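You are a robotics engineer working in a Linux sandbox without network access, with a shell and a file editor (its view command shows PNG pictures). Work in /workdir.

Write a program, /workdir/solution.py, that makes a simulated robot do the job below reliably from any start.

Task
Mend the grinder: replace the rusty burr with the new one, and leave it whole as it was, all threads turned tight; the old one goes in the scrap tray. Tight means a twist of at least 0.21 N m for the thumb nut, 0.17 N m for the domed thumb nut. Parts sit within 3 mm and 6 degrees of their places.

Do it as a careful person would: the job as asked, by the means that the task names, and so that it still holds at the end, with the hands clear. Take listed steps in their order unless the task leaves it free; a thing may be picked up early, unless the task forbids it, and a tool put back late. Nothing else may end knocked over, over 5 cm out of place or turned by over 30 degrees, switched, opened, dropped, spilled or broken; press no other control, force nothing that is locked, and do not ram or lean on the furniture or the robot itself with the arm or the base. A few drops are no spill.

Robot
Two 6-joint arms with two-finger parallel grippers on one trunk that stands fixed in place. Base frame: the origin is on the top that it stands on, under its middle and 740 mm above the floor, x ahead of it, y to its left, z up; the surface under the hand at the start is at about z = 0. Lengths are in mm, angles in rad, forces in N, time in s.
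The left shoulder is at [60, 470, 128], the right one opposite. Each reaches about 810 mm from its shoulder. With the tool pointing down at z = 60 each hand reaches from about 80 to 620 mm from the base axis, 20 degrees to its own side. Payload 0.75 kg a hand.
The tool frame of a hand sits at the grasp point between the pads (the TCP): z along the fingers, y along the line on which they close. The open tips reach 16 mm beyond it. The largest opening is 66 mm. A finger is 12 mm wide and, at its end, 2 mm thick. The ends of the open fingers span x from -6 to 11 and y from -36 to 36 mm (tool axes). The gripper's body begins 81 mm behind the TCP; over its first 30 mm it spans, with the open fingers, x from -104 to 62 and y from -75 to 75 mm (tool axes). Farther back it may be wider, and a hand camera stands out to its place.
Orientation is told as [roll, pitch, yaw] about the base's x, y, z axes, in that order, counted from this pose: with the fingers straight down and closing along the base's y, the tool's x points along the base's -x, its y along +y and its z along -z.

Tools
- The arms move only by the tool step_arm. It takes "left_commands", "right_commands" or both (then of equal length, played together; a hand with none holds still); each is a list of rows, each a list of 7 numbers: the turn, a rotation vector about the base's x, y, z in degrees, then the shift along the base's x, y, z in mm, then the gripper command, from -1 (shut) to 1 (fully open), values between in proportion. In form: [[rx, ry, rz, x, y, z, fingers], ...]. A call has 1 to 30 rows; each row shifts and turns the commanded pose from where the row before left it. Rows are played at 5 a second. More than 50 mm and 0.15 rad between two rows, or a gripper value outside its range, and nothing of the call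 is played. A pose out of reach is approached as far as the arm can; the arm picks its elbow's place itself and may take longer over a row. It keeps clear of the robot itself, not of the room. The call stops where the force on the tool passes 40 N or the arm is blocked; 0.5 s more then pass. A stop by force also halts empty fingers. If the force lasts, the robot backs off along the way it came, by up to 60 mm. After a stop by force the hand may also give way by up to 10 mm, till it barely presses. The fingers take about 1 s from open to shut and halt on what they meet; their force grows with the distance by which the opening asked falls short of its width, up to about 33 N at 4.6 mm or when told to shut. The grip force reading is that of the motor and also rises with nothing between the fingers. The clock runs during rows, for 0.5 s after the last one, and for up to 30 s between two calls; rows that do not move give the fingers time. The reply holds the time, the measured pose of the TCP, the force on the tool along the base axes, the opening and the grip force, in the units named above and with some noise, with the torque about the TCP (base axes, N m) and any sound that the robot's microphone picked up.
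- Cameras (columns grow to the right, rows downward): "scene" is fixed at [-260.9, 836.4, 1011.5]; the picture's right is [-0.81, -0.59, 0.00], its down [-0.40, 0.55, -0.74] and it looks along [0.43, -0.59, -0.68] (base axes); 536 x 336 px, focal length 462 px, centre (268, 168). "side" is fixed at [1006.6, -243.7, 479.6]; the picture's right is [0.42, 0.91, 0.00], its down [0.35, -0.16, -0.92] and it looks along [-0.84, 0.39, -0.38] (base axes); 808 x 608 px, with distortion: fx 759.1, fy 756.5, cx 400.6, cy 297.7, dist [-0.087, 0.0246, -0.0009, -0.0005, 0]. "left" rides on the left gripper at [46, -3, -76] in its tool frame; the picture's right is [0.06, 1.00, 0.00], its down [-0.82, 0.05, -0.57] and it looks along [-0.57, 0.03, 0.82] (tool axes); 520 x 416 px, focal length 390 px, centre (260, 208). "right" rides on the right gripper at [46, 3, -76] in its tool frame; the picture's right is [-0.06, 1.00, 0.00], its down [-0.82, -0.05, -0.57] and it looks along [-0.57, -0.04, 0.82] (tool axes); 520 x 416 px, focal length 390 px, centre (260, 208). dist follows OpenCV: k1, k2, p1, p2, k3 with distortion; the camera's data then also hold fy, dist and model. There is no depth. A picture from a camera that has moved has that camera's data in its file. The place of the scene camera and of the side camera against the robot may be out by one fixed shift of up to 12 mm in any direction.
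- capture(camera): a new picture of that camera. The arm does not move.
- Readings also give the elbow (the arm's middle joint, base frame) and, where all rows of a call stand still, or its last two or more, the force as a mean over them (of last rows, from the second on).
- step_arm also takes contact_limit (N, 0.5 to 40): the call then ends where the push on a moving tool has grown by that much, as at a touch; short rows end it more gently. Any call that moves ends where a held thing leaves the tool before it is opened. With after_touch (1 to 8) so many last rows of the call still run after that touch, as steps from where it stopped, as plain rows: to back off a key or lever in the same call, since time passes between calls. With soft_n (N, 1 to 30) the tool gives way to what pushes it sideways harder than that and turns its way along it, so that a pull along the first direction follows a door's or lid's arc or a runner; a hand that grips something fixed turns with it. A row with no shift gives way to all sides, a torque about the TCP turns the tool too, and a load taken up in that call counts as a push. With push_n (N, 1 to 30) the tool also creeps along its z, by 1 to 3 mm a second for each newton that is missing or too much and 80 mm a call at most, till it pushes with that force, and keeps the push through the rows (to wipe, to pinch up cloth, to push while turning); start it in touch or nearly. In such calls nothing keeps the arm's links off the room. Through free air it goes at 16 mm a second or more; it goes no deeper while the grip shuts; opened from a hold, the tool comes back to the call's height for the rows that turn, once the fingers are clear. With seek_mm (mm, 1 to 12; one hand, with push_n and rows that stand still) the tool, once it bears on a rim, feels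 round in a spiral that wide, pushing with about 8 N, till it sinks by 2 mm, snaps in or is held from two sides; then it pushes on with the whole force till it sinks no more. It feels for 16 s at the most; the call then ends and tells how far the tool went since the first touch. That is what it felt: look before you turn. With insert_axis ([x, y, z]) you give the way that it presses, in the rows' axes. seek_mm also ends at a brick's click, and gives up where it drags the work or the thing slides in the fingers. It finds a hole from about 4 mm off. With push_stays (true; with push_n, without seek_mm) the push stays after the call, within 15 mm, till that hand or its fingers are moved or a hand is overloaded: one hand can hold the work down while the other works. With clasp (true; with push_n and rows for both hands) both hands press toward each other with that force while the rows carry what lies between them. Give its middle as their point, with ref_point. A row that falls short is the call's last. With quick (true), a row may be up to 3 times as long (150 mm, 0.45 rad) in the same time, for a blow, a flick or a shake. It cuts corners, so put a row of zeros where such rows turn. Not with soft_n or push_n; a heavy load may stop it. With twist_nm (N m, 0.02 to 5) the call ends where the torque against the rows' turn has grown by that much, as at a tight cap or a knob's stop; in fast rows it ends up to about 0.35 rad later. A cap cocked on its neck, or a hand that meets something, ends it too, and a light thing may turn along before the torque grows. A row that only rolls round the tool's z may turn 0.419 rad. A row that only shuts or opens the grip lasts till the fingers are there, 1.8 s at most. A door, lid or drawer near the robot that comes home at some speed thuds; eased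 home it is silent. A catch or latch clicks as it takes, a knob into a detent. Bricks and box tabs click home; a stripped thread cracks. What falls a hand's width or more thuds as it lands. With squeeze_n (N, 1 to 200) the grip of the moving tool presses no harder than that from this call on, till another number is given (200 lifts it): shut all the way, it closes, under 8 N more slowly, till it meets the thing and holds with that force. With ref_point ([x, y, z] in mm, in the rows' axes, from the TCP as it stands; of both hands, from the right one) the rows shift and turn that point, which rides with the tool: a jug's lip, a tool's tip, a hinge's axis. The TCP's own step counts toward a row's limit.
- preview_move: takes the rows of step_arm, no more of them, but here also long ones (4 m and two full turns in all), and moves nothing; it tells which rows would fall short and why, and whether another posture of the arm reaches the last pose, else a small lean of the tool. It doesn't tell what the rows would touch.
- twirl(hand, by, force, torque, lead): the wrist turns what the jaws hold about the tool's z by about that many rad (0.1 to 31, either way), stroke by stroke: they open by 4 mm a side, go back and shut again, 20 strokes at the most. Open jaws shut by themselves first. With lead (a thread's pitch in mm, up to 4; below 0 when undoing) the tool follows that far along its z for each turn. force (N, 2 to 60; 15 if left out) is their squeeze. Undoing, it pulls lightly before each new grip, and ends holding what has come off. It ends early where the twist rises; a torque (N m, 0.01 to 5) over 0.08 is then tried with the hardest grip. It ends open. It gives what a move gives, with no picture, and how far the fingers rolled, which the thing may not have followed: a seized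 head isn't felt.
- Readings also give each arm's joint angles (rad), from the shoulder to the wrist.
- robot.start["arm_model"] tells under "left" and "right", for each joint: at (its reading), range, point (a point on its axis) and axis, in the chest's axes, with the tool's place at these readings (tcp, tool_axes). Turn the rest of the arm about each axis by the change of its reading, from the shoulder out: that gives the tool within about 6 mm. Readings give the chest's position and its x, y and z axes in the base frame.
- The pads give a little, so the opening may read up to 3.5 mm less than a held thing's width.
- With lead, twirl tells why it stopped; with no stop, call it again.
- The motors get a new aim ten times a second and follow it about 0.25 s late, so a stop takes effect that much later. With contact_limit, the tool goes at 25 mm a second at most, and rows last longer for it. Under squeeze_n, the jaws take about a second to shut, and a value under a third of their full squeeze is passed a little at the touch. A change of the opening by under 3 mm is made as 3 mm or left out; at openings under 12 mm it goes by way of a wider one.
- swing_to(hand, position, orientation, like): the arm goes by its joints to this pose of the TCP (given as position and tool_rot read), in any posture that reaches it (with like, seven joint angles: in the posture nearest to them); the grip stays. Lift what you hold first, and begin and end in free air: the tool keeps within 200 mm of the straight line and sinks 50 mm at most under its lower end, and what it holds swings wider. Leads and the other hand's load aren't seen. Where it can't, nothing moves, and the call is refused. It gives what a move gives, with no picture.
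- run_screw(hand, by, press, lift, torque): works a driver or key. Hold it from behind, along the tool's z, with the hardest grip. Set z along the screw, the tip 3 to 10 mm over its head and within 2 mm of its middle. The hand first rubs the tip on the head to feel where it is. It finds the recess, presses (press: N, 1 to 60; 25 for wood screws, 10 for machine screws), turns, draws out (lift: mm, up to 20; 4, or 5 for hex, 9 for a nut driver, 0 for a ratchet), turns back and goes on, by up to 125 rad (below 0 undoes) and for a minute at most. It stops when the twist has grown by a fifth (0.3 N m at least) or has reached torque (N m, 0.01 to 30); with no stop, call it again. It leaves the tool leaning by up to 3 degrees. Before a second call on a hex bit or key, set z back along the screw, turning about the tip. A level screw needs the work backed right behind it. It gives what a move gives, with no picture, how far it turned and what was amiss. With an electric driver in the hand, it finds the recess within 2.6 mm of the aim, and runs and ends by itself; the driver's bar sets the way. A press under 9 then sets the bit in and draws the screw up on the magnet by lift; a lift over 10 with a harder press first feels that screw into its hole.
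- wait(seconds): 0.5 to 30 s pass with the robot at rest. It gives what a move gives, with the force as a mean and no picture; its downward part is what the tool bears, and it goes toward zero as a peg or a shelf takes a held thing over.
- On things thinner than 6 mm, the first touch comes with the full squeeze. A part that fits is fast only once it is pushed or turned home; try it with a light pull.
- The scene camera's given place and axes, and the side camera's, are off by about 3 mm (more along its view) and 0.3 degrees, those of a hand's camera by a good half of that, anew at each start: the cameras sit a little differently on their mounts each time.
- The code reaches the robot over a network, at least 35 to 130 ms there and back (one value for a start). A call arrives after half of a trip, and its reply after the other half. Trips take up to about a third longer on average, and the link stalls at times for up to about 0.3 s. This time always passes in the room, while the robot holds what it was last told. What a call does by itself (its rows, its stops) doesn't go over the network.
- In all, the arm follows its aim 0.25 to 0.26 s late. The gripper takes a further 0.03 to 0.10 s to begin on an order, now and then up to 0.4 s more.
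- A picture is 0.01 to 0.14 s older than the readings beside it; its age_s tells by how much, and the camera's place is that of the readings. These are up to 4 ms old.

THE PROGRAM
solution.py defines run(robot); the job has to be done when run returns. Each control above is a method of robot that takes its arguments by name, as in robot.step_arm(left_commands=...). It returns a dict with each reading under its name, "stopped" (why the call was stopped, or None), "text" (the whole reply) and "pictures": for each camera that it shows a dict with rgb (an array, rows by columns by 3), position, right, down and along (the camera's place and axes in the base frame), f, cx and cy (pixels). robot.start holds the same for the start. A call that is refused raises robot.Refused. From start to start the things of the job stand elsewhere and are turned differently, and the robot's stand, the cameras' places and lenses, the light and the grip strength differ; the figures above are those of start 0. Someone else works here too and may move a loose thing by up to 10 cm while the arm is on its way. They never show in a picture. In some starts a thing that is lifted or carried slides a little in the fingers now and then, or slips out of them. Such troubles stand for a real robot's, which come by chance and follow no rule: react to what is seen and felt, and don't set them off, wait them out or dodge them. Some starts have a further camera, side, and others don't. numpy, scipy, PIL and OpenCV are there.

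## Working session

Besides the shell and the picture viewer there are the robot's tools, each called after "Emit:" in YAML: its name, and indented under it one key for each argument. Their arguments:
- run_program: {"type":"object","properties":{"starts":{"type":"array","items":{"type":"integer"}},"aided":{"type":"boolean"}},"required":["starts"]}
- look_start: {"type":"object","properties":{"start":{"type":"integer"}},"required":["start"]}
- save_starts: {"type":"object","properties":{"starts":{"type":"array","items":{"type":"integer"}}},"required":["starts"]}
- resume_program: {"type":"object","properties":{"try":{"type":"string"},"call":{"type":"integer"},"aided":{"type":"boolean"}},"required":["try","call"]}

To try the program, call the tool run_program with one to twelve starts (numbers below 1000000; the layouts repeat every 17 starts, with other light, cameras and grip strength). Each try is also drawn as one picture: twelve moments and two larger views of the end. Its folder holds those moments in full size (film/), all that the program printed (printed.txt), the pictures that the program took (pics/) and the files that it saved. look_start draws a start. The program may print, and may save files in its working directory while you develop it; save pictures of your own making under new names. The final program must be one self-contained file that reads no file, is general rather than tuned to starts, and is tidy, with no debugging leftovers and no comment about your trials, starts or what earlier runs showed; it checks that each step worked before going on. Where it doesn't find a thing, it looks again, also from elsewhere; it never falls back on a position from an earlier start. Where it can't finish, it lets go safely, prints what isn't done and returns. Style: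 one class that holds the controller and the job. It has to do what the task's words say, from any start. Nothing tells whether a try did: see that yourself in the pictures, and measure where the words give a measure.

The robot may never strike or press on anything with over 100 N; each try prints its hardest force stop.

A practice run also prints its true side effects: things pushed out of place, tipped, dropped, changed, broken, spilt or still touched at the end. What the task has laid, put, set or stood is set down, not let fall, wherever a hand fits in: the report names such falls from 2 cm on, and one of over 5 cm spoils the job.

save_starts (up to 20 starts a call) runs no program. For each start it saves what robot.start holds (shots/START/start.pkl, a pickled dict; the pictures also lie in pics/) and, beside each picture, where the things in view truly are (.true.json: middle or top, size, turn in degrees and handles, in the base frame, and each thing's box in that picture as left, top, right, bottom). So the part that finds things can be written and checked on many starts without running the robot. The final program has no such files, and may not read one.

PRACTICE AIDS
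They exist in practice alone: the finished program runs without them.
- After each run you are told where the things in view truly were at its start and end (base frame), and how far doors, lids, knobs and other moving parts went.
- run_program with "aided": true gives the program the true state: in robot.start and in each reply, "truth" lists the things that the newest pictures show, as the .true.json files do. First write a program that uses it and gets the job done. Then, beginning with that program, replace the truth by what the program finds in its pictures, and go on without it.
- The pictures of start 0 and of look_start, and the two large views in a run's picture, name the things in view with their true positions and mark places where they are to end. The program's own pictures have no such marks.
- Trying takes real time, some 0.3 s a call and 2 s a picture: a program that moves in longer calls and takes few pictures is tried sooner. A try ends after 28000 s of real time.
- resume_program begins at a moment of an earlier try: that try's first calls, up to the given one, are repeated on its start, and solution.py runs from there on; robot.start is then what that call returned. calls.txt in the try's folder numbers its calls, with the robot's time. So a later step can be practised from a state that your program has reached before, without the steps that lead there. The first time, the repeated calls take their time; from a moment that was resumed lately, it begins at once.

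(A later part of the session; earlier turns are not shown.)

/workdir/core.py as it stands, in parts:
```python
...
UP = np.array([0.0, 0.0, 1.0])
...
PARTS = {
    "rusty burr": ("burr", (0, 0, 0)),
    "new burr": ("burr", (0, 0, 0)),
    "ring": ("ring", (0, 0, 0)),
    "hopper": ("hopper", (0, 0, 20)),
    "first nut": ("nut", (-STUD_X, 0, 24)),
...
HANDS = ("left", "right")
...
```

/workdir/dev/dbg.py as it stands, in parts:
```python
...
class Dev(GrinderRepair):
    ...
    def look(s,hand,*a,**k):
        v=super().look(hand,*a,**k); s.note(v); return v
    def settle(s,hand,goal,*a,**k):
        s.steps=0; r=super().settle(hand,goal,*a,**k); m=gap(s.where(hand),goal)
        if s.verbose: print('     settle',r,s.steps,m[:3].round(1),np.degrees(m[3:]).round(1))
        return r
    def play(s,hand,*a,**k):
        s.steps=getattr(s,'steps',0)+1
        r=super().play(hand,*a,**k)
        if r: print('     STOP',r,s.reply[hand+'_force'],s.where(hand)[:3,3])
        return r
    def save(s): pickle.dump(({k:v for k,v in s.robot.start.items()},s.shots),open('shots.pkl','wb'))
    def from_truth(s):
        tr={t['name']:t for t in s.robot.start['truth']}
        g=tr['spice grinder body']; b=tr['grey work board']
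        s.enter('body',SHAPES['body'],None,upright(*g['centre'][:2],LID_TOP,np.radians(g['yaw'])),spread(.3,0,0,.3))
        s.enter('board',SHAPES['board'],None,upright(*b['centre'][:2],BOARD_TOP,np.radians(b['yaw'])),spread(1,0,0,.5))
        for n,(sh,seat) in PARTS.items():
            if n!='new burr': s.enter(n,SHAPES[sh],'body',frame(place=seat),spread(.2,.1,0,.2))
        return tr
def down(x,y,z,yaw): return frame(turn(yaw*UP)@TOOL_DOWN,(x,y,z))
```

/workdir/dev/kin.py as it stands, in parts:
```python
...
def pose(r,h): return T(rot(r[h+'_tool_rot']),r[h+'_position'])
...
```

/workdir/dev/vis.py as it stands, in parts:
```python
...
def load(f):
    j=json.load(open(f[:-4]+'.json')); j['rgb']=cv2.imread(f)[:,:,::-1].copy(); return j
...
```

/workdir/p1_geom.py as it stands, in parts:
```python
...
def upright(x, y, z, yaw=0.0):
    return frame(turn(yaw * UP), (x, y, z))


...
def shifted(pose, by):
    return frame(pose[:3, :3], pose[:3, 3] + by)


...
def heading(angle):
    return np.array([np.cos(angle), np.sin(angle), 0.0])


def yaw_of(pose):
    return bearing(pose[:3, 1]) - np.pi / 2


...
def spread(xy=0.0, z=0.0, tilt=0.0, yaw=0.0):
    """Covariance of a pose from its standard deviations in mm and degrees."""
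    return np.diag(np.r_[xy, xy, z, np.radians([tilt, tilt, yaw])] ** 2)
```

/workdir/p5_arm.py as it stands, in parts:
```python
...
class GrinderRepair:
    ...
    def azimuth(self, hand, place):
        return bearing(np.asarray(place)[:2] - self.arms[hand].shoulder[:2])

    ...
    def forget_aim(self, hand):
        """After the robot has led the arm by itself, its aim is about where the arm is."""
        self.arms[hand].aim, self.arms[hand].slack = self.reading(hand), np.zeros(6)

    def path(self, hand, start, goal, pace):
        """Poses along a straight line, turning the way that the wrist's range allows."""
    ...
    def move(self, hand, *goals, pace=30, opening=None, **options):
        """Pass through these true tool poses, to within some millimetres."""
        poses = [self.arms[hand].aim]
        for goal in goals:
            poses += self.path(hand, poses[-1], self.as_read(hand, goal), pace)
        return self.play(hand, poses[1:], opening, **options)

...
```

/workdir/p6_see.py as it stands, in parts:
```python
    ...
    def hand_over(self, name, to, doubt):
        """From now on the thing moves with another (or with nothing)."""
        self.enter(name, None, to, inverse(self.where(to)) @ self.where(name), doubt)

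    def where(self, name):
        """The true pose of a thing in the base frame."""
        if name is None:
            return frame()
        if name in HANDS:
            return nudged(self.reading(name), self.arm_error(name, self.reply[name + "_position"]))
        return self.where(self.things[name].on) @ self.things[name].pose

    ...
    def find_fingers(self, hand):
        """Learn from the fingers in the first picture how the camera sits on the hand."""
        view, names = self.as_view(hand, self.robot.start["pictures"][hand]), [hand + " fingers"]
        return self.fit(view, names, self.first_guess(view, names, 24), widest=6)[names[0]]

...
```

View /workdir/v/a.png

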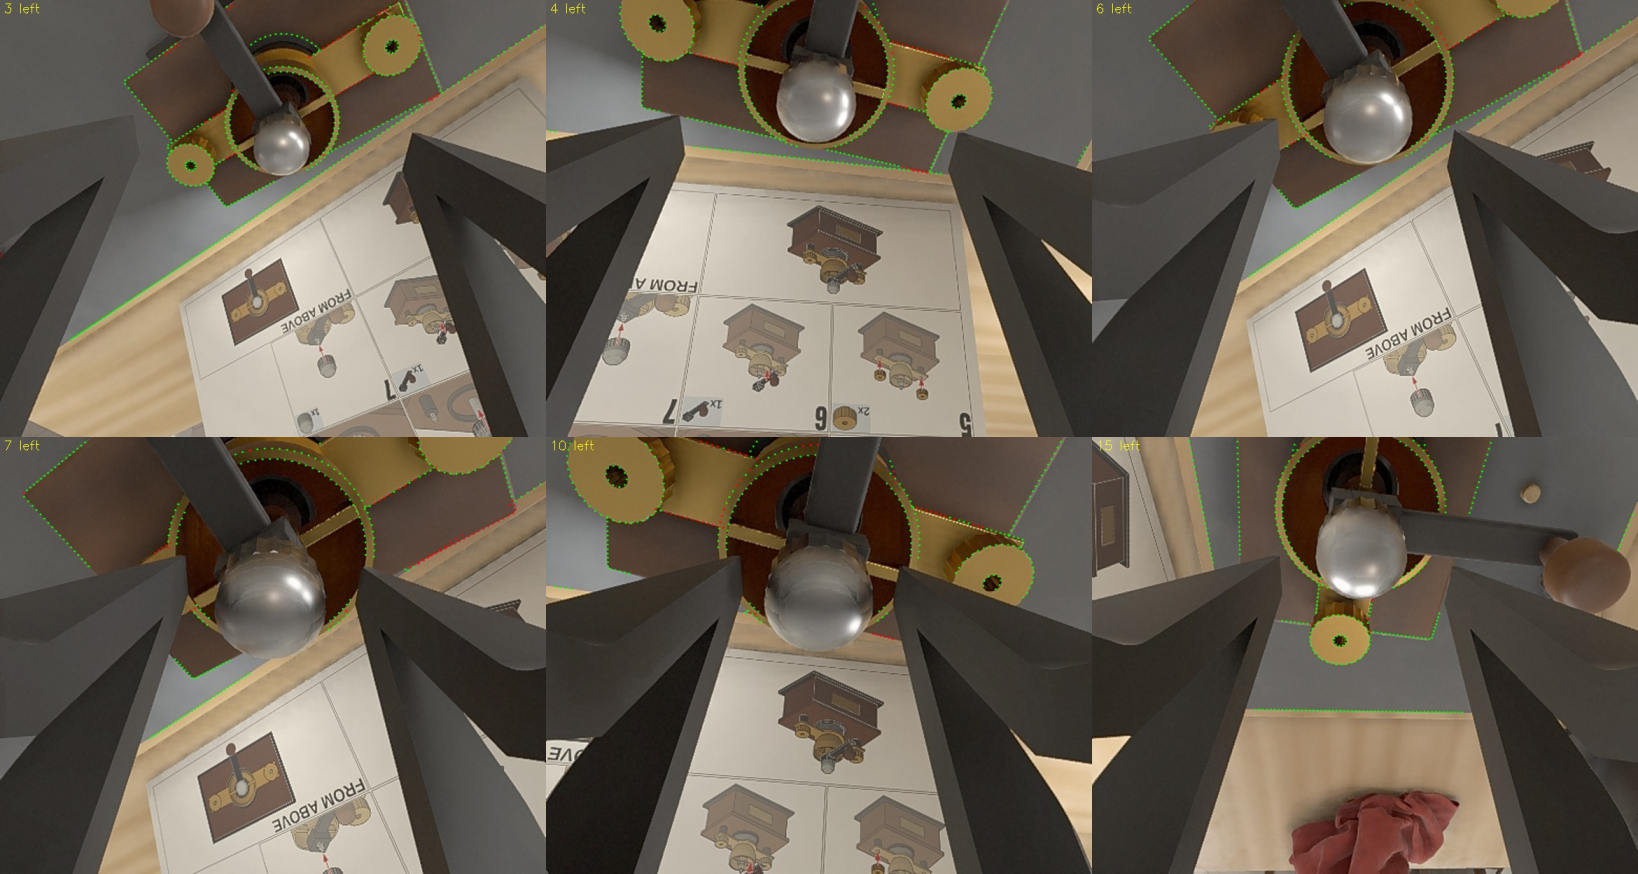

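View /workdir/start0/pics/000_side.png

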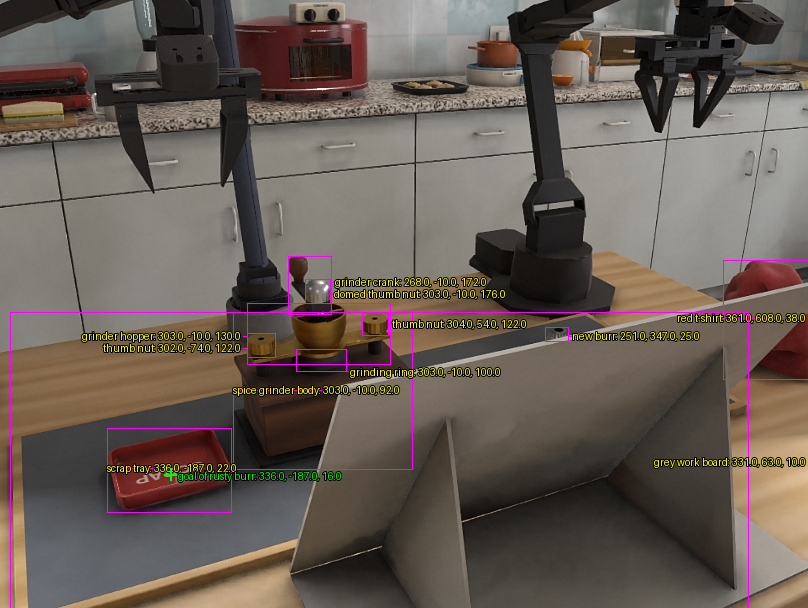

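```bash
cd /workdir; cat > solution.py <<'E'
import sys; sys.path.insert(0,'/workdir/dev')
from dbg import *
def run(robot):
    j=Dev(robot); j.verbose=False
    try: go(j,robot)
    finally: j.save()
def brief(j,h):
    r=j.reply
    return 't=%.0f tcp %s F %s Tz %.3f w %.1f gf %.1f'%(r['clock'],j.where(h)[:3,3].round(1),np.round(r[h+'_force'],0),r[h+'_wrist_torque'][2],r[h+'_grip_width'],r[h+'_gripper_force'])
def truth(j,h,n):
    return [(t['centre'],t['yaw'],t['tilt']) for t in j.robot.capture(camera=h).get('truth',[]) if t['name']==n]
def roll(j,h,by,rise=0,opening=None,step=0.14,**k):
    a=j.arms[h].aim; n=int(abs(by)/step)+1
    return j.play(h,[shifted(a@upright(0,0,0,-by*s/n),UP*rise*s/n) for s in range(1,n+1)],opening,**k)
def unscrew(j,h,name,tn,c,z,y0,span,wide,maxn):
    j.go(h,down(*c[:2],z+40,y0+span/2),opening=wide); j.look(h)
    j.go(h,down(*c[:2],z+22,y0),opening=wide); j.look(h)
    j.go(h,down(*c[:2],z,y0)); j.look(h)
    for i in range(maxn):
        j.play(h,[],opening=0,rest=2,squeeze_n=25); print(' shut',brief(j,h))
        if i==0:
            for k in range(5): roll(j,h,0.04,rest=2); print('   brk',brief(j,h))
            roll(j,h,span-0.2,span/6.28)
        else: roll(j,h,span,span/6.28)
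        z0=j.where(h)[2,3]; print(' turned',i,brief(j,h))
        a=j.arms[h].aim
        j.play(h,[shifted(a,UP*k*4) for k in (1,2,3,4)],rest=2); print('   pull',brief(j,h))
        if j.where(h)[2,3]-z0>3: print('FREE'); break
        j.play(h,[a]); j.play(h,[],opening=wide,rest=2)
        roll(j,h,-span)
        if i%3==0 or span>3: print(truth(j,h,tn))
        j.things[name].pose[2,3]+=span/6.28
        z+=span/6.28
        j.settle(h,down(*c[:2],z,y0),0.6,1.5,3)
    j.hand_over(name,h,spread(.5,2,1,1)); j.look(h)
    lift(j,h,25); j.look(h); print(truth(j,h,tn))
def lift(j,h,d):
    a=j.arms[h].aim; n=int(d/3); j.play(h,[shifted(a,UP*k*d/n) for k in range(1,n+1)]); print(' lifted',brief(j,h))
def park(j,h,name,tn,xy,yaw,z,wide,top):
    p=j.where(h); j.move(h,down(*p[:2,3],top,yaw_of(p)),down(*xy,top,yaw),down(*xy,z+25,yaw)); j.look(h)
    j.go(h,down(*xy,z+4,yaw),level=1); j.look(h); print(truth(j,h,tn))
    a=j.arms[h].aim
    for k in range(1,5): j.play(h,[shifted(a,-UP*4*k)],rest=2); print('   down',brief(j,h))
    j.hand_over(name,None,spread(1,1,0,2)); j.things[name].pose=upright(*j.where(name)[:2,3],12,yaw_of(j.where(name)))
    j.play(h,[],opening=wide,rest=3); j.look(h); lift(j,h,45); j.look(h); print(tn,truth(j,h,tn))
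    for dy,zz in ((1.5,z+35),(-1.5,z+70)):
        j.move(h,down(*xy,zz,yaw+dy),opening=66); j.look(h)
    j.move(h,down(*xy,235,yaw))
def grab(j,h,name,tn,c,z,yaw,wide,up):
    j.move(h,down(*c[:2],235,yaw+.5),opening=66); j.look(h)
    j.go(h,down(*c[:2],205,yaw),opening=wide); j.look(h)
    j.go(h,down(*c[:2],z+30,yaw)); j.look(h)
    j.go(h,down(*c[:2],z,yaw)); j.look(h); print(tn,truth(j,h,tn))
    j.play(h,[],opening=0,rest=2,squeeze_n=20); print(' shut',brief(j,h)); j.hand_over(name,h,spread(.5,1,1,1)); j.look(h)
    z0=z
    while z<z0+up:
        z+=20; j.go(h,down(*c[:2],z,yaw),pace=3,level=.7,height=3); print(' up',brief(j,h)); j.look(h); print(truth(j,h,tn))
def go(j,robot):
    j.from_truth()
    for h in HANDS: j.find_fingers(h)
    j.move('right',down(300,-330,300,0))
    h='left'; B=j.where('body'); c=B[:3,3]; az=j.azimuth(h,c); by=yaw_of(B)
    j.move(h,down(*(c[:2]-30*heading(az)[:2]),270,az)); j.look(h,50)
    j.go(h,down(*c[:2],230,az+0.8)); j.look(h)
    j.go(h,down(*c[:2],230,az-0.8)); j.look(h)
    unscrew(j,h,'domed nut','domed thumb nut',c,185,az-2.2,4.4,36,14)
    park(j,h,'domed nut','domed thumb nut',(250,400),-0.4,31,40,240)
    grab(j,h,'crank','grinder crank',c,173,by+np.pi/2,40,40)
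    park(j,h,'crank','grinder crank',(400,400),0,31,40,240)
    for n,xy in (('first nut',(300,400)),('second nut',(250,335))):
        p=j.where(n)[:3,3]; j.move(h,down(*p[:2],235,by)); j.look(h)
        unscrew(j,h,n,'thumb nut',p,136,by-0.75,1.5,38,45)
        park(j,h,n,'thumb nut',xy,-.4,34,40,225)
    grab(j,h,'hopper','grinder hopper',c,153,by,66,80)
    park(j,h,'hopper','grinder hopper',(350,310),0,55,66,240)
    grab(j,h,'ring','grinding ring',c,115,by,66,100)
    park(j,h,'ring','grinding ring',(215,170),-1.57,37,66,225)
    grab(j,h,'rusty burr','rusty burr',c,115,by,50,100)
    park(j,h,'rusty burr','rusty burr',(210,90),-1.57,37,50,225)
    for dx,dy,z,yw in ((0,0,230,az),(0,0,200,az+1),(0,0,195,az-1),(-50,30,190,az),(-30,60,170,by),(0,0,195,az+2.2)):
        j.move(h,down(c[0]+dx,c[1]+dy,235,yw),down(c[0]+dx,c[1]+dy,z,yw)); j.look(h)
E
python3 -c "
import json
for t in json.load(open([f for f in __import__('glob').glob('shots/5/**/*scene.true.json',recursive=True)][0])): print(t)
" | cut -c1-260
```

```text
time_s
things
```

Emit:
run_program:
  starts: [5]
  aided: true

```text
start 5: the program ran to its end; ended at 648 s after 501 calls; force stops 14, the hardest at 72 N; side effects: none; picture: runs/006_start5/film.png
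truly, at the start (base frame, mm): spice grinder body middle [340.0, 92.0, 92.0], turned -95.0 degrees; new burr middle [167.0, 252.0, 19.0], turned -166.0 degrees; grinding ring middle [340.0, 92.0, 100.0], turned -95.0 degrees; grinder hopper middle [340.0, 92.0, 130.0], turned -95.0 degrees; grinder crank middle [305.0, 95.0, 172.0], turned -95.0 degrees; thumb nut middle [345.0, 156.0, 122.0], turned -95.0 degrees; thumb nut middle [335.0, 28.0, 122.0], turned -95.0 degrees; domed thumb nut middle [340.0, 92.0, 176.0], turned -93.0 degrees; rusty burr middle [340.0, 92.0, 103.0], turned -95.0 degrees; sumac scrap top [335.0, -220.0, 16.0], turned -90.0 degrees; grey work board middle [335.0, 30.0, 10.0], turned -90.0 degrees; scrap tray middle [335.0, -220.0, 22.0], turned -90.0 degrees; leaflet middle [605.0, 45.0, 133.0], turned -90.0 degrees
truly, at the end (base frame, mm): spice grinder body middle [321.0, 64.0, 92.0], turned -60.0 degrees; new burr middle [166.0, 252.0, 19.0], turned -166.0 degrees; grinding ring middle [321.0, 64.0, 100.0], turned -60.0 degrees; grinder hopper middle [321.0, 64.0, 130.0], turned -60.0 degrees; grinder crank middle [290.0, 47.0, 169.0], turned -61.0 degrees; thumb nut middle [290.0, 120.0, 122.0], turned -60.0 degrees; thumb nut middle [353.0, 9.0, 122.0], turned -61.0 degrees; domed thumb nut middle [321.0, 64.0, 178.0], turned 97.0 degrees; rusty burr middle [321.0, 65.0, 103.0], turned -59.0 degrees; sumac scrap top [335.0, -221.0, 16.0], turned -90.0 degrees; grey work board middle [335.0, 29.0, 10.0], turned -90.0 degrees; leaflet middle [605.0, 45.0, 133.0], turned -90.0 degrees; scrap tray middle [335.0, -221.0, 22.0], turned -90.0 degrees
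4  2. ] [-3.3 -0.   1.2] body:141/0.05 board:58/0.86
[([349.0, 80.0, 103.0], -77.0, 0)]
 up t=579 tcp [340.5  92.  180.2] F [ 6. 23. 12.] Tz 0.180 w 0.9 gf 2.9
  #92 t=579 l  tcp [340.3  91.9 180.3] err [-1.5 -3.6  2.1] [-3.3 -0.1  1.2] body:124/0.05 board:77/0.96
[([347.0, 74.0, 107.0], -77.0, 2)]
 up t=583 tcp [339.7  92.5 192.2] F [-6.  9. -6.] Tz -0.050 w 0.0 gf 0.0
  #93 t=583 l  tcp [339.6  92.6 192.2] err [-1.6 -3.6  2.1] [-3.3 -0.1  1. ] body:117/0.05 board:81/0.98
[([351.0, 76.0, 103.0], -79.0, 0)]
 up t=593 tcp [339.3  91.7 216.1] F [ 10. -14.   4.] Tz 0.050 w 0.0 gf 0.1
  #94 t=593 l  tcp [339.1  91.8 216.3] err [-1.8 -3.8  2.3] [-3.2 -0.1  0.8] body:104/0.06 board:98/0.98
[([351.0, 76.0, 103.0], -79.0, 0)]
  #95 t=596 l  tcp [213.7  84.7  77.4] err [-2.2 -2.6 -4.7] [-3.4 -0.1  1.3] body:37/0.07 board:19/1.00
  #96 t=606 l  tcp [209.7  89.2  42.4] err [-2.3 -3.  -4.5] [-3.3 -0.1  1.6] body:6/0.00 board:16/1.00
[([351.0, 76.0, 103.0], -79.0, 0)]
   down t=607 tcp [209.8  89.   42. ] F [  4. -10.  -0.] Tz 0.010 w 0.0 gf 0.1
   down t=608 tcp [209.8  88.   41. ] F [ 3. -8.  1.] Tz 0.030 w 0.0 gf 0.0
   down t=610 tcp [210.1  87.4  39.8] F [ 3. -5.  2.] Tz 0.010 w 0.0 gf 0.1
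   down t=611 tcp [210.3  87.1  38.7] F [ 2. -4.  3.] Tz 0.000 w 0.0 gf 0.1
  #97 t=612 l  tcp [211.1  87.4  38.8] err [-2.  -2.5 -4.1] [-3.4  0.   2.6] board:85/1.00
 lifted t=616 tcp [209.2  91.2  68.4] F [-0.  2. -6.] Tz 0.020 w 50.1 gf 0.0
  #98 t=616 l  tcp [208.9  91.2  68.5] err [-2.  -2.7 -4. ] [-3.4  0.1  2.4] body:13/0.00 board:94/1.00
rusty burr [([351.0, 76.0, 103.0], -79.0, 0)]
  #99 t=619 l  tcp [208.8  90.8  75.5] err [-1.8 -1.7 -3.5] [-3.4  0.2  2.4] body:101/0.07 board:64/1.00
  #100 t=625 l  tcp [208.2  93.1 100.1] err [-2.8 -3.7 -2.3] [-3.8  0.   2. ] board:84/1.00
  #101 t=630 l  tcp [335.   97.5 244. ] err [-9.4 -4.1  6.4] [-2.8 -0.   0.4] body:163/0.08 board:179/1.00
  #102 t=632 l  tcp [341.1  89.6 199.8] err [-9.5 -4.8  5.9] [-2.9 -0.1  0.6] body:167/0.03 board:73/1.00 hopper:2/0.00
  #103 t=637 l  tcp [342.6  89.1 183.9] err [-8.8 -4.4  3.5] [-2.4 -0.8  0.7] body:196/0.06 board:178/0.84
  #104 t=639 l  tcp [291.6 118.4 180.3] err [-7.8 -5.  -0.4] [-2.5 -0.7  0.8] body:304/0.08 board:111/0.95
  #105 t=642 l  tcp [309.6 149.2 168.8] err [-7.7 -5.4  0.7] [-2.5 -0.9  1.2] body:232/0.09 board:135/0.91
  #106 t=648 l  tcp [345.5  87.8 195.5] err [-5.4 -4.1  2.5] [-3.2 -0.6  0.2] body:191/0.02 board:209/0.98 hopper:138/0.00 first nut:27/0.15 second nut:21/0.00
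```

```bash
cd /workdir; head -75 runs/006_start5/printed.txt | cut -c1-170
```

```text
  #3 t=5 l  tcp [316.3 119.9 274.2] err [-2.8 -1.4  2.6] [-3.3 -0.2 -0.4] body:134/0.98 board:185/1.00 hopper:130/0.87 first nut:33/1.00 second nut:38/1.00
  #4 t=15 l  tcp [340.1  92.4 227. ] err [-3.1 -1.3  1.4] [-3.3 -0.2 -0.1] body:71/0.95 board:68/1.00 hopper:182/0.77 first nut:47/1.00 second nut:47/1.00
  #5 t=25 l  tcp [340.8  92.3 229.6] err [-3. -1.  2.] [-3.5 -0.1 -0. ] body:113/0.93 board:254/1.00 hopper:118/0.94 second nut:44/1.00
  #6 t=34 l  tcp [339.6  92.3 228.2] err [-3.  -0.9  1.7] [-3.4 -0.1 -0. ] body:112/0.99 board:118/1.00 hopper:120/0.92
  #7 t=45 l  tcp [339.6  91.5 208.7] err [-2.5 -0.9  1.2] [-3.6  0.1  0.2] body:46/0.75 board:29/1.00 hopper:181/0.72 first nut:51/1.00 second nut:50/1.00
  #8 t=54 l  tcp [339.1  92.4 186. ] err [-2.6 -1.2  1.2] [-3.6  0.   0.5] body:42/0.80 board:31/1.00 hopper:175/0.65 first nut:57/1.00 second nut:43/1.00
 shut t=55 tcp [339.   92.1 186.1] F [ 0.  1. -0.] Tz -0.020 w 24.3 gf 23.3
   brk t=56 tcp [339.1  92.  186.1] F [-4.  6. -0.] Tz -0.160 w 24.3 gf 22.1
   brk t=58 tcp [339.1  92.  186.2] F [-4.  6.  1.] Tz -0.140 w 24.3 gf 22.4
   brk t=59 tcp [339.1  91.9 186.2] F [-4.  5.  1.] Tz -0.220 w 24.0 gf 21.9
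   brk t=60 tcp [339.1  91.9 186.2] F [-4.  6.  0.] Tz -0.170 w 24.0 gf 21.6
   brk t=61 tcp [339.1  91.9 186.2] F [-4.  5.  1.] Tz -0.190 w 24.0 gf 21.3
 turned 0 t=69 tcp [340.1  93.8 186.7] F [1. 1. 3.] Tz -0.090 w 24.0 gf 21.4
   pull t=70 tcp [339.2  93.6 187.6] F [ -9.  15. -23.] Tz -0.020 w 24.0 gf 21.6
[([340.0, 92.0, 177.0], 134.0, 0)]
 shut t=85 tcp [341.1  92.1 184.6] F [ 4. -7.  3.] Tz 0.020 w 24.3 gf 22.7
 turned 1 t=93 tcp [339.1  90.7 185.3] F [-7.  9. -6.] Tz -0.080 w 24.3 gf 22.8
   pull t=95 tcp [339.5  91.8 190.2] F [ -8.  12. -23.] Tz -0.040 w 24.3 gf 22.5
FREE
  #9 t=95 l  tcp [339.4  91.8 190.4] err [-2.6 -1.3  1.4] [-3.7  0.   0.4] body:76/0.86 board:121/0.96 hopper:88/0.92 first nut:44/1.00
     STOP stopped in row 6 (left hand): the held thing left the tool; the commanded pose is now the measured one [2.3, -2.0, 1.2] [340.83  91.15 211.76]
 lifted t=97 tcp [340.8  91.1 211.8] F [ 2. -2.  1.] Tz 0.020 w 0.0 gf 23.1
  #10 t=97 l  tcp [340.1  91.2 212. ] err [-3.1 -1.8  1.6] [-3.5 -0.1  0.2] body:69/0.87 board:82/1.00 hopper:95/0.98 first nut:2/1.00
[([340.0, 92.0, 178.0], 29.0, 0)]
  #11 t=102 l  tcp [249.5 398.5  67.9] err [-2.4 -3.7  1.4] [-3.6 -0.1  0.4] board:10/0.68
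  #12 t=105 l  tcp [249.4 400.4  34.3] err [-2.4 -3.5  1.4] [-3.6 -0.1  0.5] board:7/0.63
[([340.0, 92.0, 178.0], 29.0, 0)]
   down t=106 tcp [250.2 400.1  30.5] F [ 2. -2.  6.] Tz 0.020 w 0.0 gf 22.6
   down t=108 tcp [250.2 400.2  29. ] F [-2.  0. 21.] Tz 0.030 w 0.0 gf 22.2
     STOP stopped in row 3 (left hand): the force on the tool passed its limit at 47 N (the readings are from after the stop); the commanded pose is now the measured one 
   down t=109 tcp [250.2 400.2  29. ] F [0. 1. 7.] Tz 0.030 w 0.0 gf 22.2
     STOP stopped in row 2 (left hand): the force on the tool passed its limit at 72 N (the readings are from after the stop); the commanded pose is now the measured one 
   down t=110 tcp [250.2 400.1  29.1] F [2. 0. 7.] Tz 0.040 w 0.0 gf 22.9
  #13 t=111 l  tcp [250.6 400.5  29.9] err [-2.5 -3.4  1.5] [-3.6 -0.1  0.6] board:6/0.66
 lifted t=115 tcp [246.5 401.6  68.3] F [ 0.  0. -7.] Tz 0.010 w 39.9 gf 0.0
  #14 t=115 l  tcp [246.6 401.8  68.3] err [-2.5 -3.2  1.5] [-3.7 -0.3  2.3] board:49/1.00
domed thumb nut [([340.0, 92.0, 178.0], 29.0, 0)]
  #15 t=118 l  tcp [252.9 399.6  66.2] err [-0.7 -2.7  0.8] [-3.7 -0.4  2.4] board:35/1.00
  #16 t=124 l  tcp [247.5 399.3  94.2] err [-0.7 -4.4 -1.8] [-3.3  0.2  2.2] body:16/0.98 board:67/1.00
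  #17 t=130 l  tcp [343.8  96.6 232.2] err [-2.4 -1.8  0.8] [-3.1  0.1  0.1] body:106/0.99 board:93/1.00 hopper:146/0.85 first nut:44/0.98
  #18 t=139 l  tcp [340.7  93.1 206.2] err [-2.8 -2.1  1.2] [-3.2  0.  -0. ] body:50/0.85 board:42/1.00 hopper:221/0.67 first nut:51/1.00 second nut:51/0.99
  #19 t=141 l  tcp [340.   92.  203.7] err [-2.9 -2.1  1.1] [-3.3  0.   0. ] body:50/0.85 board:44/1.00 hopper:221/0.70 first nut:51/1.00 second nut:52/1.00
  #20 t=150 l  tcp [340.8  91.4 174. ] err [-2.6 -1.8  1.3] [-3.4 -0.   0.2] body:40/0.85 board:47/0.51 hopper:210/0.71 first nut:43/0.95 second nut:55/1.00
grinder crank [([304.0, 94.0, 170.0], -93.0, 5)]
 shut t=152 tcp [341.2  92.  174.2] F [ 6. -6.  1.] Tz -0.010 w 23.4 gf 17.1
  #21 t=152 l  tcp [341.   92.  174.1] err [-2.8 -2.   1.2] [-3.3 -0.   0.3] body:43/0.90 board:29/0.26 hopper:206/0.68 first nut:58/0.98 second nut:59/1.00
     STOP stopped in row 5 (left hand): the arm was blocked; the commanded pose is now the measured one [0.6, -0.2, 3.7] [343.15  92.73 179.61]
 up t=160 tcp [343.1  92.7 179.6] F [ 1. -0.  4.] Tz -0.050 w 22.8 gf 19.5
  #22 t=160 l  tcp [341.8  92.  179.9] err [-3.  -3.4  1.5] [-3.5 -0.2  0.3] body:40/0.50 board:28/0.62 hopper:193/0.33 first nut:56/0.20 second nut:58/0.99
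[([307.0, 96.0, 170.0], -95.0, 5)]
     STOP stopped in row 5 (left hand): the arm was blocked; the commanded pose is now the measured one [1.5, -1.5, -17.7] [342.61  90.35 189.39]
 up t=170 tcp [342.6  90.4 189.4] F [  2.  -2. -18.] Tz 0.020 w 23.1 gf 20.3
  #23 t=170 l  tcp [342.6  90.6 189.4] err [-3.2 -3.3  1.5] [-3.5 -0.2  0.4] body:36/0.26 board:28/1.00 hopper:161/0.19 first nut:54/0.30 second nut:56/0.23
[([308.0, 94.0, 174.0], -94.0, 5)]
     STOP stopped in row 5 (left hand): the force on the tool passed its limit at 40 N (the readings are from after the stop); the commanded pose is now the measured one 
  #24 t=172 l  tcp [353.5 118.1 188.6] err [-3.6 -3.1  2.1] [-3.4 -0.2  0.4] body:15/0.11 board:27/1.00 hopper:95/0.08 first nut:57/0.04 second nut:8/0.00
     STOP stopped in row 6 (left hand): the force on the tool passed its limit at 44 N (the readings are from after the stop); the commanded pose is now the measured one 
  #25 t=174 l  tcp [349.8 151.3 178.3] err [-2.8 -3.   2.3] [-3.4 -0.2  0.4] body:37/0.05 board:23/0.02 hopper:79/0.06 first nut:12/0.47
[([322.0, 156.0, 181.0], -98.0, 6)]
   down t=175 tcp [350.9 149.2 177.1] F [ 4. -8. -2.] Tz -0.010 w 20.7 gf 19.6
   down t=176 tcp [351.1 147.6 175.8] F [  6. -12.   2.] Tz -0.040 w 20.7 gf 19.0
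   down t=178 tcp [350.6 144.5 173.8] F [  9. -19.   8.] Tz -0.030 w 20.7 gf 19.6
   down t=179 tcp [349.5 141.3 171.5] F [ 12. -24.  13.] Tz -0.060 w 20.7 gf 20.2
  #26 t=180 l  tcp [347.4 144.3 168.3] err [-3.  -2.5  2.7] [-3.4 -0.2  0.5] body:71/0.07 board:46/0.24 hopper:105/0.04 first nut:61/0.20
 lifted t=184 tcp [349.2 152.2 203.5] F [-5.  5. -6.] Tz -0.040 w 39.9 gf 0.2
  #27 t=184 l  tcp [349.  152.9 203.6] err [-3.7 -2.2  2.8] [-3.3 -0.1  0.5] body:75/0.01 board:41/1.00 hopper:122/0.07 first nut:55/0.22
grinder crank [([321.0, 139.0, 170.0], -100.0, 4)]
  #28 t=187 l  tcp [403.9 399.9  76.5] err [-1.7 -2.6  3.3] [-3.3 -0.6  1.6] board:35/0.99
  #29 t=192 l  tcp [398.8 404.3  97.5] err [-1.4 -1.   3.7] [-3.4 -0.3  2. ] body:27/0.06 board:68/1.00
  #30 t=199 l  tcp [347.5 157.6 234.8] err [ 0.2 -1.1  2.2] [-3.7  0.4  0.4] body:189/0.03 board:278/1.00 hopper:174/0.05 first nut:48/0.18 second nut:39/0.00
  #31 t=207 l  tcp [345.9 155.2 176.3] err [-0.  -1.2  1.8] [-3.7  0.4  1. ] body:178/0.04 board:78/1.00 hopper:196/0.11 first nut:64/0.23 second nut:26/0.26
     STOP stopped in row 6 (left hand): the force on the tool passed its limit at 40 N (the readings are from after the stop); the commanded pose is now the measured one 
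  #32 t=213 l  tcp [360.  165.3 170.9] err [ 0.1 -0.7  2.1] [-3.7  0.4  1.1] body:152/0.05 board:90/0.87 hopper:127/0.09 first nut:63/0.15
     STOP stopped in row 3 (left hand): the force on the tool passed its limit at 41 N (the readings are from after the stop); the commanded pose is now the measured one 
  #33 t=216 l  tcp [362.  164.7 165.6] err [ 0.3 -0.8  1.7] [-3.6  0.4  1.1] body:151/0.02 board:91/0.86 hopper:126/0.09 first nut:61/0.08
```

View /workdir/runs/006_start5/film.png

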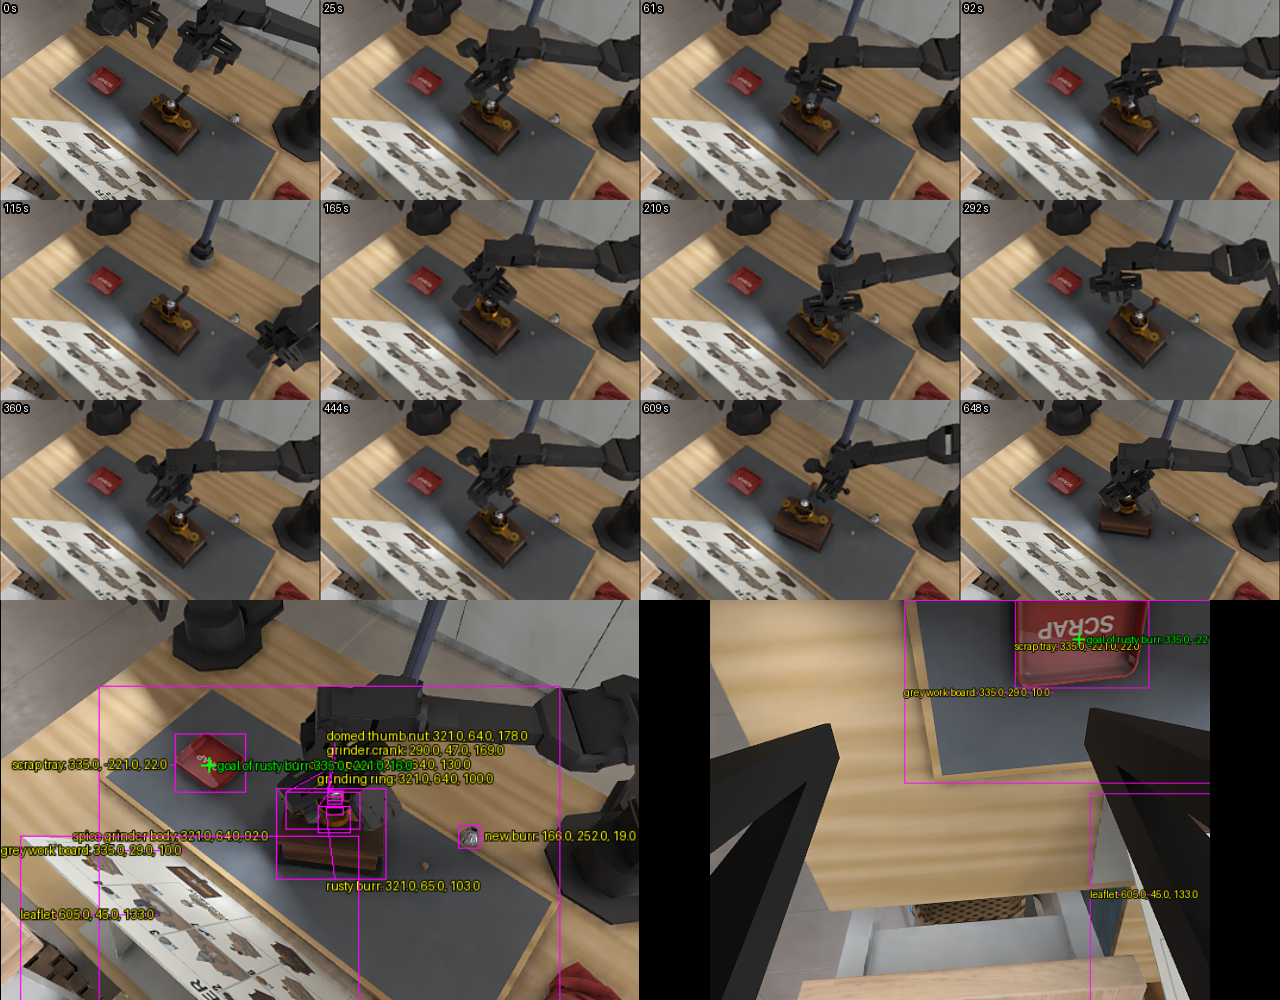

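```bash
cd /workdir; python3 - <<'P'
import glob,os,re,numpy as np
d='runs/006_start5'
L=[l.split() for l in open(d+'/calls.txt')]
print(L[:3],len(L))
ts=[os.path.getmtime(f) for f in sorted(glob.glob(d+'/o/*.jpg'))]
print(np.round(np.array(ts)-ts[0]).astype(int).tolist())
print([int(m) for m in re.findall(r'#\d+ t=(\d+)',open(d+'/printed.txt').read())])
print(os.path.getmtime(d+'/film.png')-ts[-1], ts[0]-os.path.getmtime(d+'/solution.py'), len(os.listdir(d+'/pics')))
P
python3 -c "
import json,glob
for f in glob.glob('shots/5/**/*scene.true.json',recursive=True)[:1]:
  for t in json.load(open(f))['things']: print(t)
" | cut -c1-300; du -sh runs/*; df -h /workdir | tail -1
```

```text
[['1', '2.9', 's', 'step_arm'], ['2', '4.9', 's', 'step_arm'], ['3', '5.0', 's', 'capture']] 501
[0, 7, 14, 20, 28, 34, 136, 142, 147, 150, 166, 169, 173, 178, 184, 193, 196, 205, 210, 241, 277, 287, 296, 320, 335, 340, 345, 352, 360, 380, 392, 415, 418, 423, 430, 443, 448, 451, 457, 463, 471, 480, 489, 500, 503, 508, 514, 527, 532, 536, 541, 546, 554, 563, 571, 575, 581, 588, 595, 601, 606, 613, 620, 624, 627, 632, 637, 646, 654, 662, 673, 721, 765, 810, 845, 880, 891, 900, 930, 946, 952, 956, 960, 966, 978, 984, 1014, 1033, 1050, 1078, 1091, 1099, 1103, 1114, 1121, 1126, 1135, 1150, 1154, 1157, 1165, 1168, 1171, 1176]
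[5, 15, 25, 34, 45, 54, 95, 97, 102, 105, 111, 115, 118, 124, 130, 139, 141, 150, 152, 160, 170, 172, 174, 180, 184, 187, 192, 199, 207, 213, 216, 229, 231, 235, 244, 250, 254, 257, 263, 269, 278, 288, 297, 310, 312, 317, 323, 330, 333, 337, 342, 348, 357, 366, 374, 377, 383, 390, 396, 402, 407, 414, 421, 425, 428, 433, 439, 449, 457, 466, 469, 479, 487, 495, 502, 510, 512, 514, 521, 525, 528, 534, 538, 547, 551, 553, 559, 564, 569, 579, 583, 593, 596, 606, 612, 616, 619, 625, 630, 632, 637, 639, 642, 648]
-1798641931.4643617 6.985802888870239 292
{'name': 'spice grinder body', 'centre': [340.0, 92.0, 92.0], 'size': [180.0, 120.0, 161.0], 'yaw': -95.0, 'tilt': 0, 'foot_top_z': [12.0, 173.0], 'box': [233, 156, 337, 264]}
{'name': 'new burr', 'centre': [167.0, 252.0, 19.0], 'size': [34.0, 34.0, 26.0], 'yaw': -166.0, 'tilt': 29, 'foot_top_z': [-2.0, 41.0], 'box': [384, 190, 402, 208]}
{'name': 'grinding ring', 'centre': [340.0, 92.0, 100.0], 'size': [54.0, 54.0, 20.0], 'yaw': -95.0, 'tilt': 0, 'foot_top_z': [90.0, 110.0], 'box': [271, 187, 294, 210]}
{'name': 'grinder hopper', 'centre': [340.0, 92.0, 130.0], 'size': [154.0, 58.0, 40.0], 'yaw': -95.0, 'tilt': 0, 'foot_top_z': [110.0, 150.0], 'box': [251, 169, 322, 222]}
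{'name': 'grinder crank', 'centre': [305.0, 95.0, 172.0], 'size': [22.0, 92.0, 36.0], 'yaw': -95.0, 'tilt': 0, 'foot_top_z': [154.0, 190.0], 'box': [278, 142, 319, 188]}
{'name': 'thumb nut', 'centre': [345.0, 156.0, 122.0], 'size': [28.0, 28.0, 17.0], 'yaw': -95.0, 'tilt': 0, 'foot_top_z': [114.0, 131.0], 'box': [304, 201, 321, 218]}
{'name': 'thumb nut', 'centre': [335.0, 28.0, 122.0], 'size': [28.0, 28.0, 17.0], 'yaw': -95.0, 'tilt': 0, 'foot_top_z': [114.0, 131.0], 'box': [253, 161, 268, 177]}
{'name': 'domed thumb nut', 'centre': [340.0, 92.0, 176.0], 'size': [25.0, 25.0, 21.0], 'yaw': -93.0, 'tilt': 0, 'foot_top_z': [166.0, 187.0], 'box': [279, 167, 294, 184]}
{'name': 'rusty burr', 'centre': [340.0, 92.0, 103.0], 'size': [34.0, 34.0, 26.0], 'yaw': -95.0, 'tilt': 0, 'foot_top_z': [90.0, 116.0], 'box': [278, 188, 293, 195]}
{'name': 'sumac scrap', 'top': [335.0, -220.0, 16.0], 'size': [104.0, 84.0], 'yaw': -90.0}
{'name': 'grey work board', 'centre': [335.0, 30.0, 10.0], 'size': [800.0, 310.0, 20.0], 'yaw': -90.0, 'tilt': 0, 'foot_top_z': [0.0, 20.0], 'box': [82, 72, 470, 336]}
{'name': 'scrap tray', 'centre': [335.0, -220.0, 22.0], 'size': [110.0, 90.0, 20.0], 'yaw': -90.0, 'tilt': 0, 'foot_top_z': [12.0, 32.0], 'box': [146, 112, 205, 161]}
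{'name': 'leaflet', 'centre': [605.0, 45.0, 133.0], 'size': [420.0, 193.0, 265.0], 'yaw': -90.0, 'tilt': 0, 'foot_top_z': [0.0, 265.0], 'box': [16, 198, 300, 336]}
14M	runs/002_start5
19M	runs/003_start5
51M	runs/004_start1
50M	runs/004_start13
51M	runs/004_start9
25M	runs/005_start13
128M	runs/006_start5
/dev/vda        252G  1.8G   80G   3% /
```

```bash
cd /workdir; rm -rf runs/006_start5/pics; cat > solution.py <<'E'
import sys; sys.path.insert(0,'/workdir/dev')
from dbg import *
import time
def run(robot):
    j=Dev(robot); j.verbose=False; t0=time.time(); print('wall',t0)
    try: go(j,robot)
    finally: j.save(); print('wall',time.time(),time.time()-t0)
def brief(j,h):
    r=j.reply
    return 't=%.0f tcp %s F %s Tz %.3f w %.1f gf %.1f roll %.3f'%(r['clock'],j.where(h)[:3,3].round(1),np.round(r[h+'_force'],0),r[h+'_wrist_torque'][2],r[h+'_grip_width'],r[h+'_gripper_force'],r[h+'_joint angles'][6])
def truth(j,h,n):
    T=[t for t in j.robot.capture(camera=h).get('truth',[]) if t['name']==n]
    T.sort(key=lambda t:np.linalg.norm(t['centre'][:2]-j.where(h)[:2,3]))
    return [(t['centre'],t['yaw'],t['tilt']) for t in T[:1]]
def roll(j,h,by,opening=None,step=0.41,first=0,**k):
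    a=j.arms[h].aim; n=int(abs(by)/step)+1
    return j.play(h,[a]*first+[a@upright(0,0,0,-by*s/n) for s in range(1,n+1)],opening,**k)
def lift(j,h,d,**k):
    a=j.arms[h].aim; n=int(abs(d)/4)+1; r=j.play(h,[shifted(a,UP*i*d/n) for i in range(1,n+1)],**k); print(' lifted',d,brief(j,h)); return r
def onto(j,h,c,z,y0,span,wide):
    j.go(h,down(*c[:2],z+45,y0+span/2),opening=wide,level=2,height=4); j.look(h)
    j.go(h,down(*c[:2],z+22,y0),opening=wide,level=.6,height=3); j.look(h)
    j.go(h,down(*c[:2],z,y0))
def unscrew(j,h,name,tn,c,z,y0,span,wide,turns,every):
    onto(j,h,c,z,y0,span,wide); z0=z; last=None
    for i in range(int(turns*6.28/span)+1):
        roll(j,h,span,0,first=1,squeeze_n=30 if i==0 else 18); print(' turned',i,'%.2f'%((i+1)*span/6.28),brief(j,h))
        roll(j,h,-span,wide,first=1)
        if i%every==every-1:
            t=truth(j,h,tn); print(t)
            if t[0][2]>1 or (last is not None and t[0][0][2]==last and span*every>6.3) : print('END?'); break
            last=t[0][0][2]; z=z0+t[0][0][2]-(176 if 'dome' in tn else 122); j.things[name].pose[2,3]=PARTS[name][1][2]+z-z0
            j.settle(h,down(*c[:2],z,y0),0.6,1.5,3)
    j.look(h)
    return take(j,h,name,tn,z)
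def take(j,h,name,tn,z):
    j.play(h,[],opening=0,rest=1,squeeze_n=7); print(' shut',brief(j,h))
    j.hand_over(name,h,spread(.5,2,1,1))
    if lift(j,h,32) or j.reply[h+'_grip_width']<15: raise SystemExit('not free')
    j.play(h,[],rest=1,squeeze_n=18); j.look(h); print(truth(j,h,tn)); return z
def rethread(j,h,name,tn,c,z,y0,span,wide,every):
    j.go(h,down(*c[:2],z+8,y0+span),height=2); j.look(h); print(truth(j,h,tn))
    for k in range(8):
        lift(j,h,-3,rest=1)
        if j.reply[h+'_force'][2]>10 and j.where(h)[2,3]<z+2: break
    print(truth(j,h,tn)); z=j.where(h)[2,3]
    for i in range(40):
        r=roll(j,h,-span,0,first=1,squeeze_n=18,twist_nm=0.15); print(' in',i,'%.2f'%((i+1)*span/6.28),brief(j,h))
        if r: break
        if i==0: j.hand_over(name,'body',spread(.3,1,0,0))
        roll(j,h,span,wide,first=1)
        if i%every==every-1 or i==0:
            t=truth(j,h,tn); print(t)
            if t[0][2]>3: raise SystemExit('tilted')
            j.settle(h,down(*c[:2],t[0][0][2]+(9.5 if 'dome' in tn else 15),y0+span),0.6,1.5,3)
    print(truth(j,h,tn))
    j.play(h,[],opening=wide,rest=1); j.go(h,down(*j.where(h)[:3,3],y0+span/2+.5),level=1,height=2); j.play(h,[],opening=0,rest=1,squeeze_n=200); print(' shut',brief(j,h))
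    for k in range(10):
        roll(j,h,-0.04,rest=2); print('  tight',brief(j,h),truth(j,h,tn) if k%3==0 else '')
        if 'crack' in j.reply['text']: print(j.reply['text'])
    j.play(h,[],opening=wide,rest=1); print(truth(j,h,tn),truth(j,h,'spice grinder body'))
def park(j,h,name,tn,xy,yaw,z,wide,top):
    p=j.where(h); j.move(h,down(*p[:2,3],top,yaw_of(p)),down(*xy,top,yaw),down(*xy,z+25,yaw),pace=40); j.look(h)
    j.move(h,down(*xy,z+6,yaw),pace=5); print(truth(j,h,tn))
    for k in range(7):
        lift(j,h,-3,rest=1)
        if j.reply[h+'_force'][2]>11: break
    j.hand_over(name,None,spread(1,1,0,2)); j.things[name].pose=upright(*j.where(name)[:2,3],12,yaw_of(j.where(name)))
    j.play(h,[],opening=wide,rest=1); j.look(h); lift(j,h,45); j.look(h); print(tn,truth(j,h,tn))
    for dy,zz in ((1.5,z+35),(-1.5,z+70)):
        j.move(h,down(*xy,zz,yaw+dy),opening=66); j.look(h)
    j.move(h,down(*xy,235,yaw))
def grab(j,h,name,tn,c,z,yaw,wide,up):
    j.move(h,down(*c[:2],235,yaw+.5),opening=66); j.look(h)
    j.go(h,down(*c[:2],205,yaw),opening=wide,level=1,height=4); j.look(h)
    j.go(h,down(*c[:2],z+25,yaw),level=.6,height=3); j.look(h)
    j.go(h,down(*c[:2],z,yaw)); j.look(h); print(tn,truth(j,h,tn))
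    j.play(h,[],opening=0,rest=1,squeeze_n=15); print(' shut',brief(j,h)); j.hand_over(name,h,spread(.5,1,1,1))
    z0=z
    while z<z0+up:
        z+=15 if z==z0 else 30
        r=j.move(h,down(*c[:2],z+6,yaw),pace=4); print(' up',brief(j,h)); v=j.look(h); t=truth(j,h,tn); print(t)
        if r or v.support['body'].share<0.4: raise SystemExit('stuck')
def twirl(j,h,**k):
    r=j.reply=j.robot.twirl(hand=h,**k); print('twirl',k,[l for l in r['text'].split('\n') if not l.startswith(('left_','right_','chest'))],brief(j,h)); j.forget_aim(h); return r
def go(j,robot):
    tr=j.from_truth(); which={340:5,370:13,354:7,343:2}[int(tr['spice grinder body']['centre'][0])]
    for h in HANDS: j.find_fingers(h)
    j.move('right',down(300,-330,300,0))
    h='left'; B=j.where('body'); c=B[:3,3]; az=j.azimuth(h,c); by=yaw_of(B)
    j.move(h,down(*(c[:2]-30*heading(az)[:2]),270,az)); j.look(h,50)
    j.move(h,down(*c[:2],230,az+0.8)); j.look(h)
    j.move(h,down(*c[:2],230,az-0.8)); j.look(h)
    if which==13:
        z=unscrew(j,h,'domed nut','domed thumb nut',c,185.5,az-2.7,5.4,34,10,1)
        rethread(j,h,'domed nut','domed thumb nut',c,z,az-2.7,5.4,34,1)
    if which==7:
        n='first nut'; p=j.where(n)[:3,3]
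        z=unscrew(j,h,n,'thumb nut',p,138,by-0.9,1.8,37,11,2)
        rethread(j,h,n,'thumb nut',p,z,by-0.9,1.8,37,2)
    if which==2:
        n='first nut'; p=j.where(n)[:3,3]; onto(j,h,p,138,az,0,37)
        for k in range(3):
            r=twirl(j,h,by=-31,lead=-1,force=15); print(truth(j,h,'thumb nut'))
            if r[h+'_grip_width']<30: break
        j.look(h)
    if which==5:
        onto(j,h,c,185.5,az-2.7,5.4,34)
        for i in range(5): roll(j,h,5.4,0,first=1,squeeze_n=25); roll(j,h,-5.4,34,first=1)
        j.go(h,down(*c[:2],190,az))
        for k in range(2):
            r=twirl(j,h,by=-31,lead=-1,force=15); print(truth(j,h,'domed thumb nut'))
            if r[h+'_grip_width']<26: break
        take(j,h,'domed nut','domed thumb nut',0)
        park(j,h,'domed nut','domed thumb nut',(250,385),-0.4,31,40,240)
        grab(j,h,'crank','grinder crank',c,173,by+np.pi/2,40,40)
        park(j,h,'crank','grinder crank',(400,380),0,31,40,240)
E
```

```text
(no output)
```

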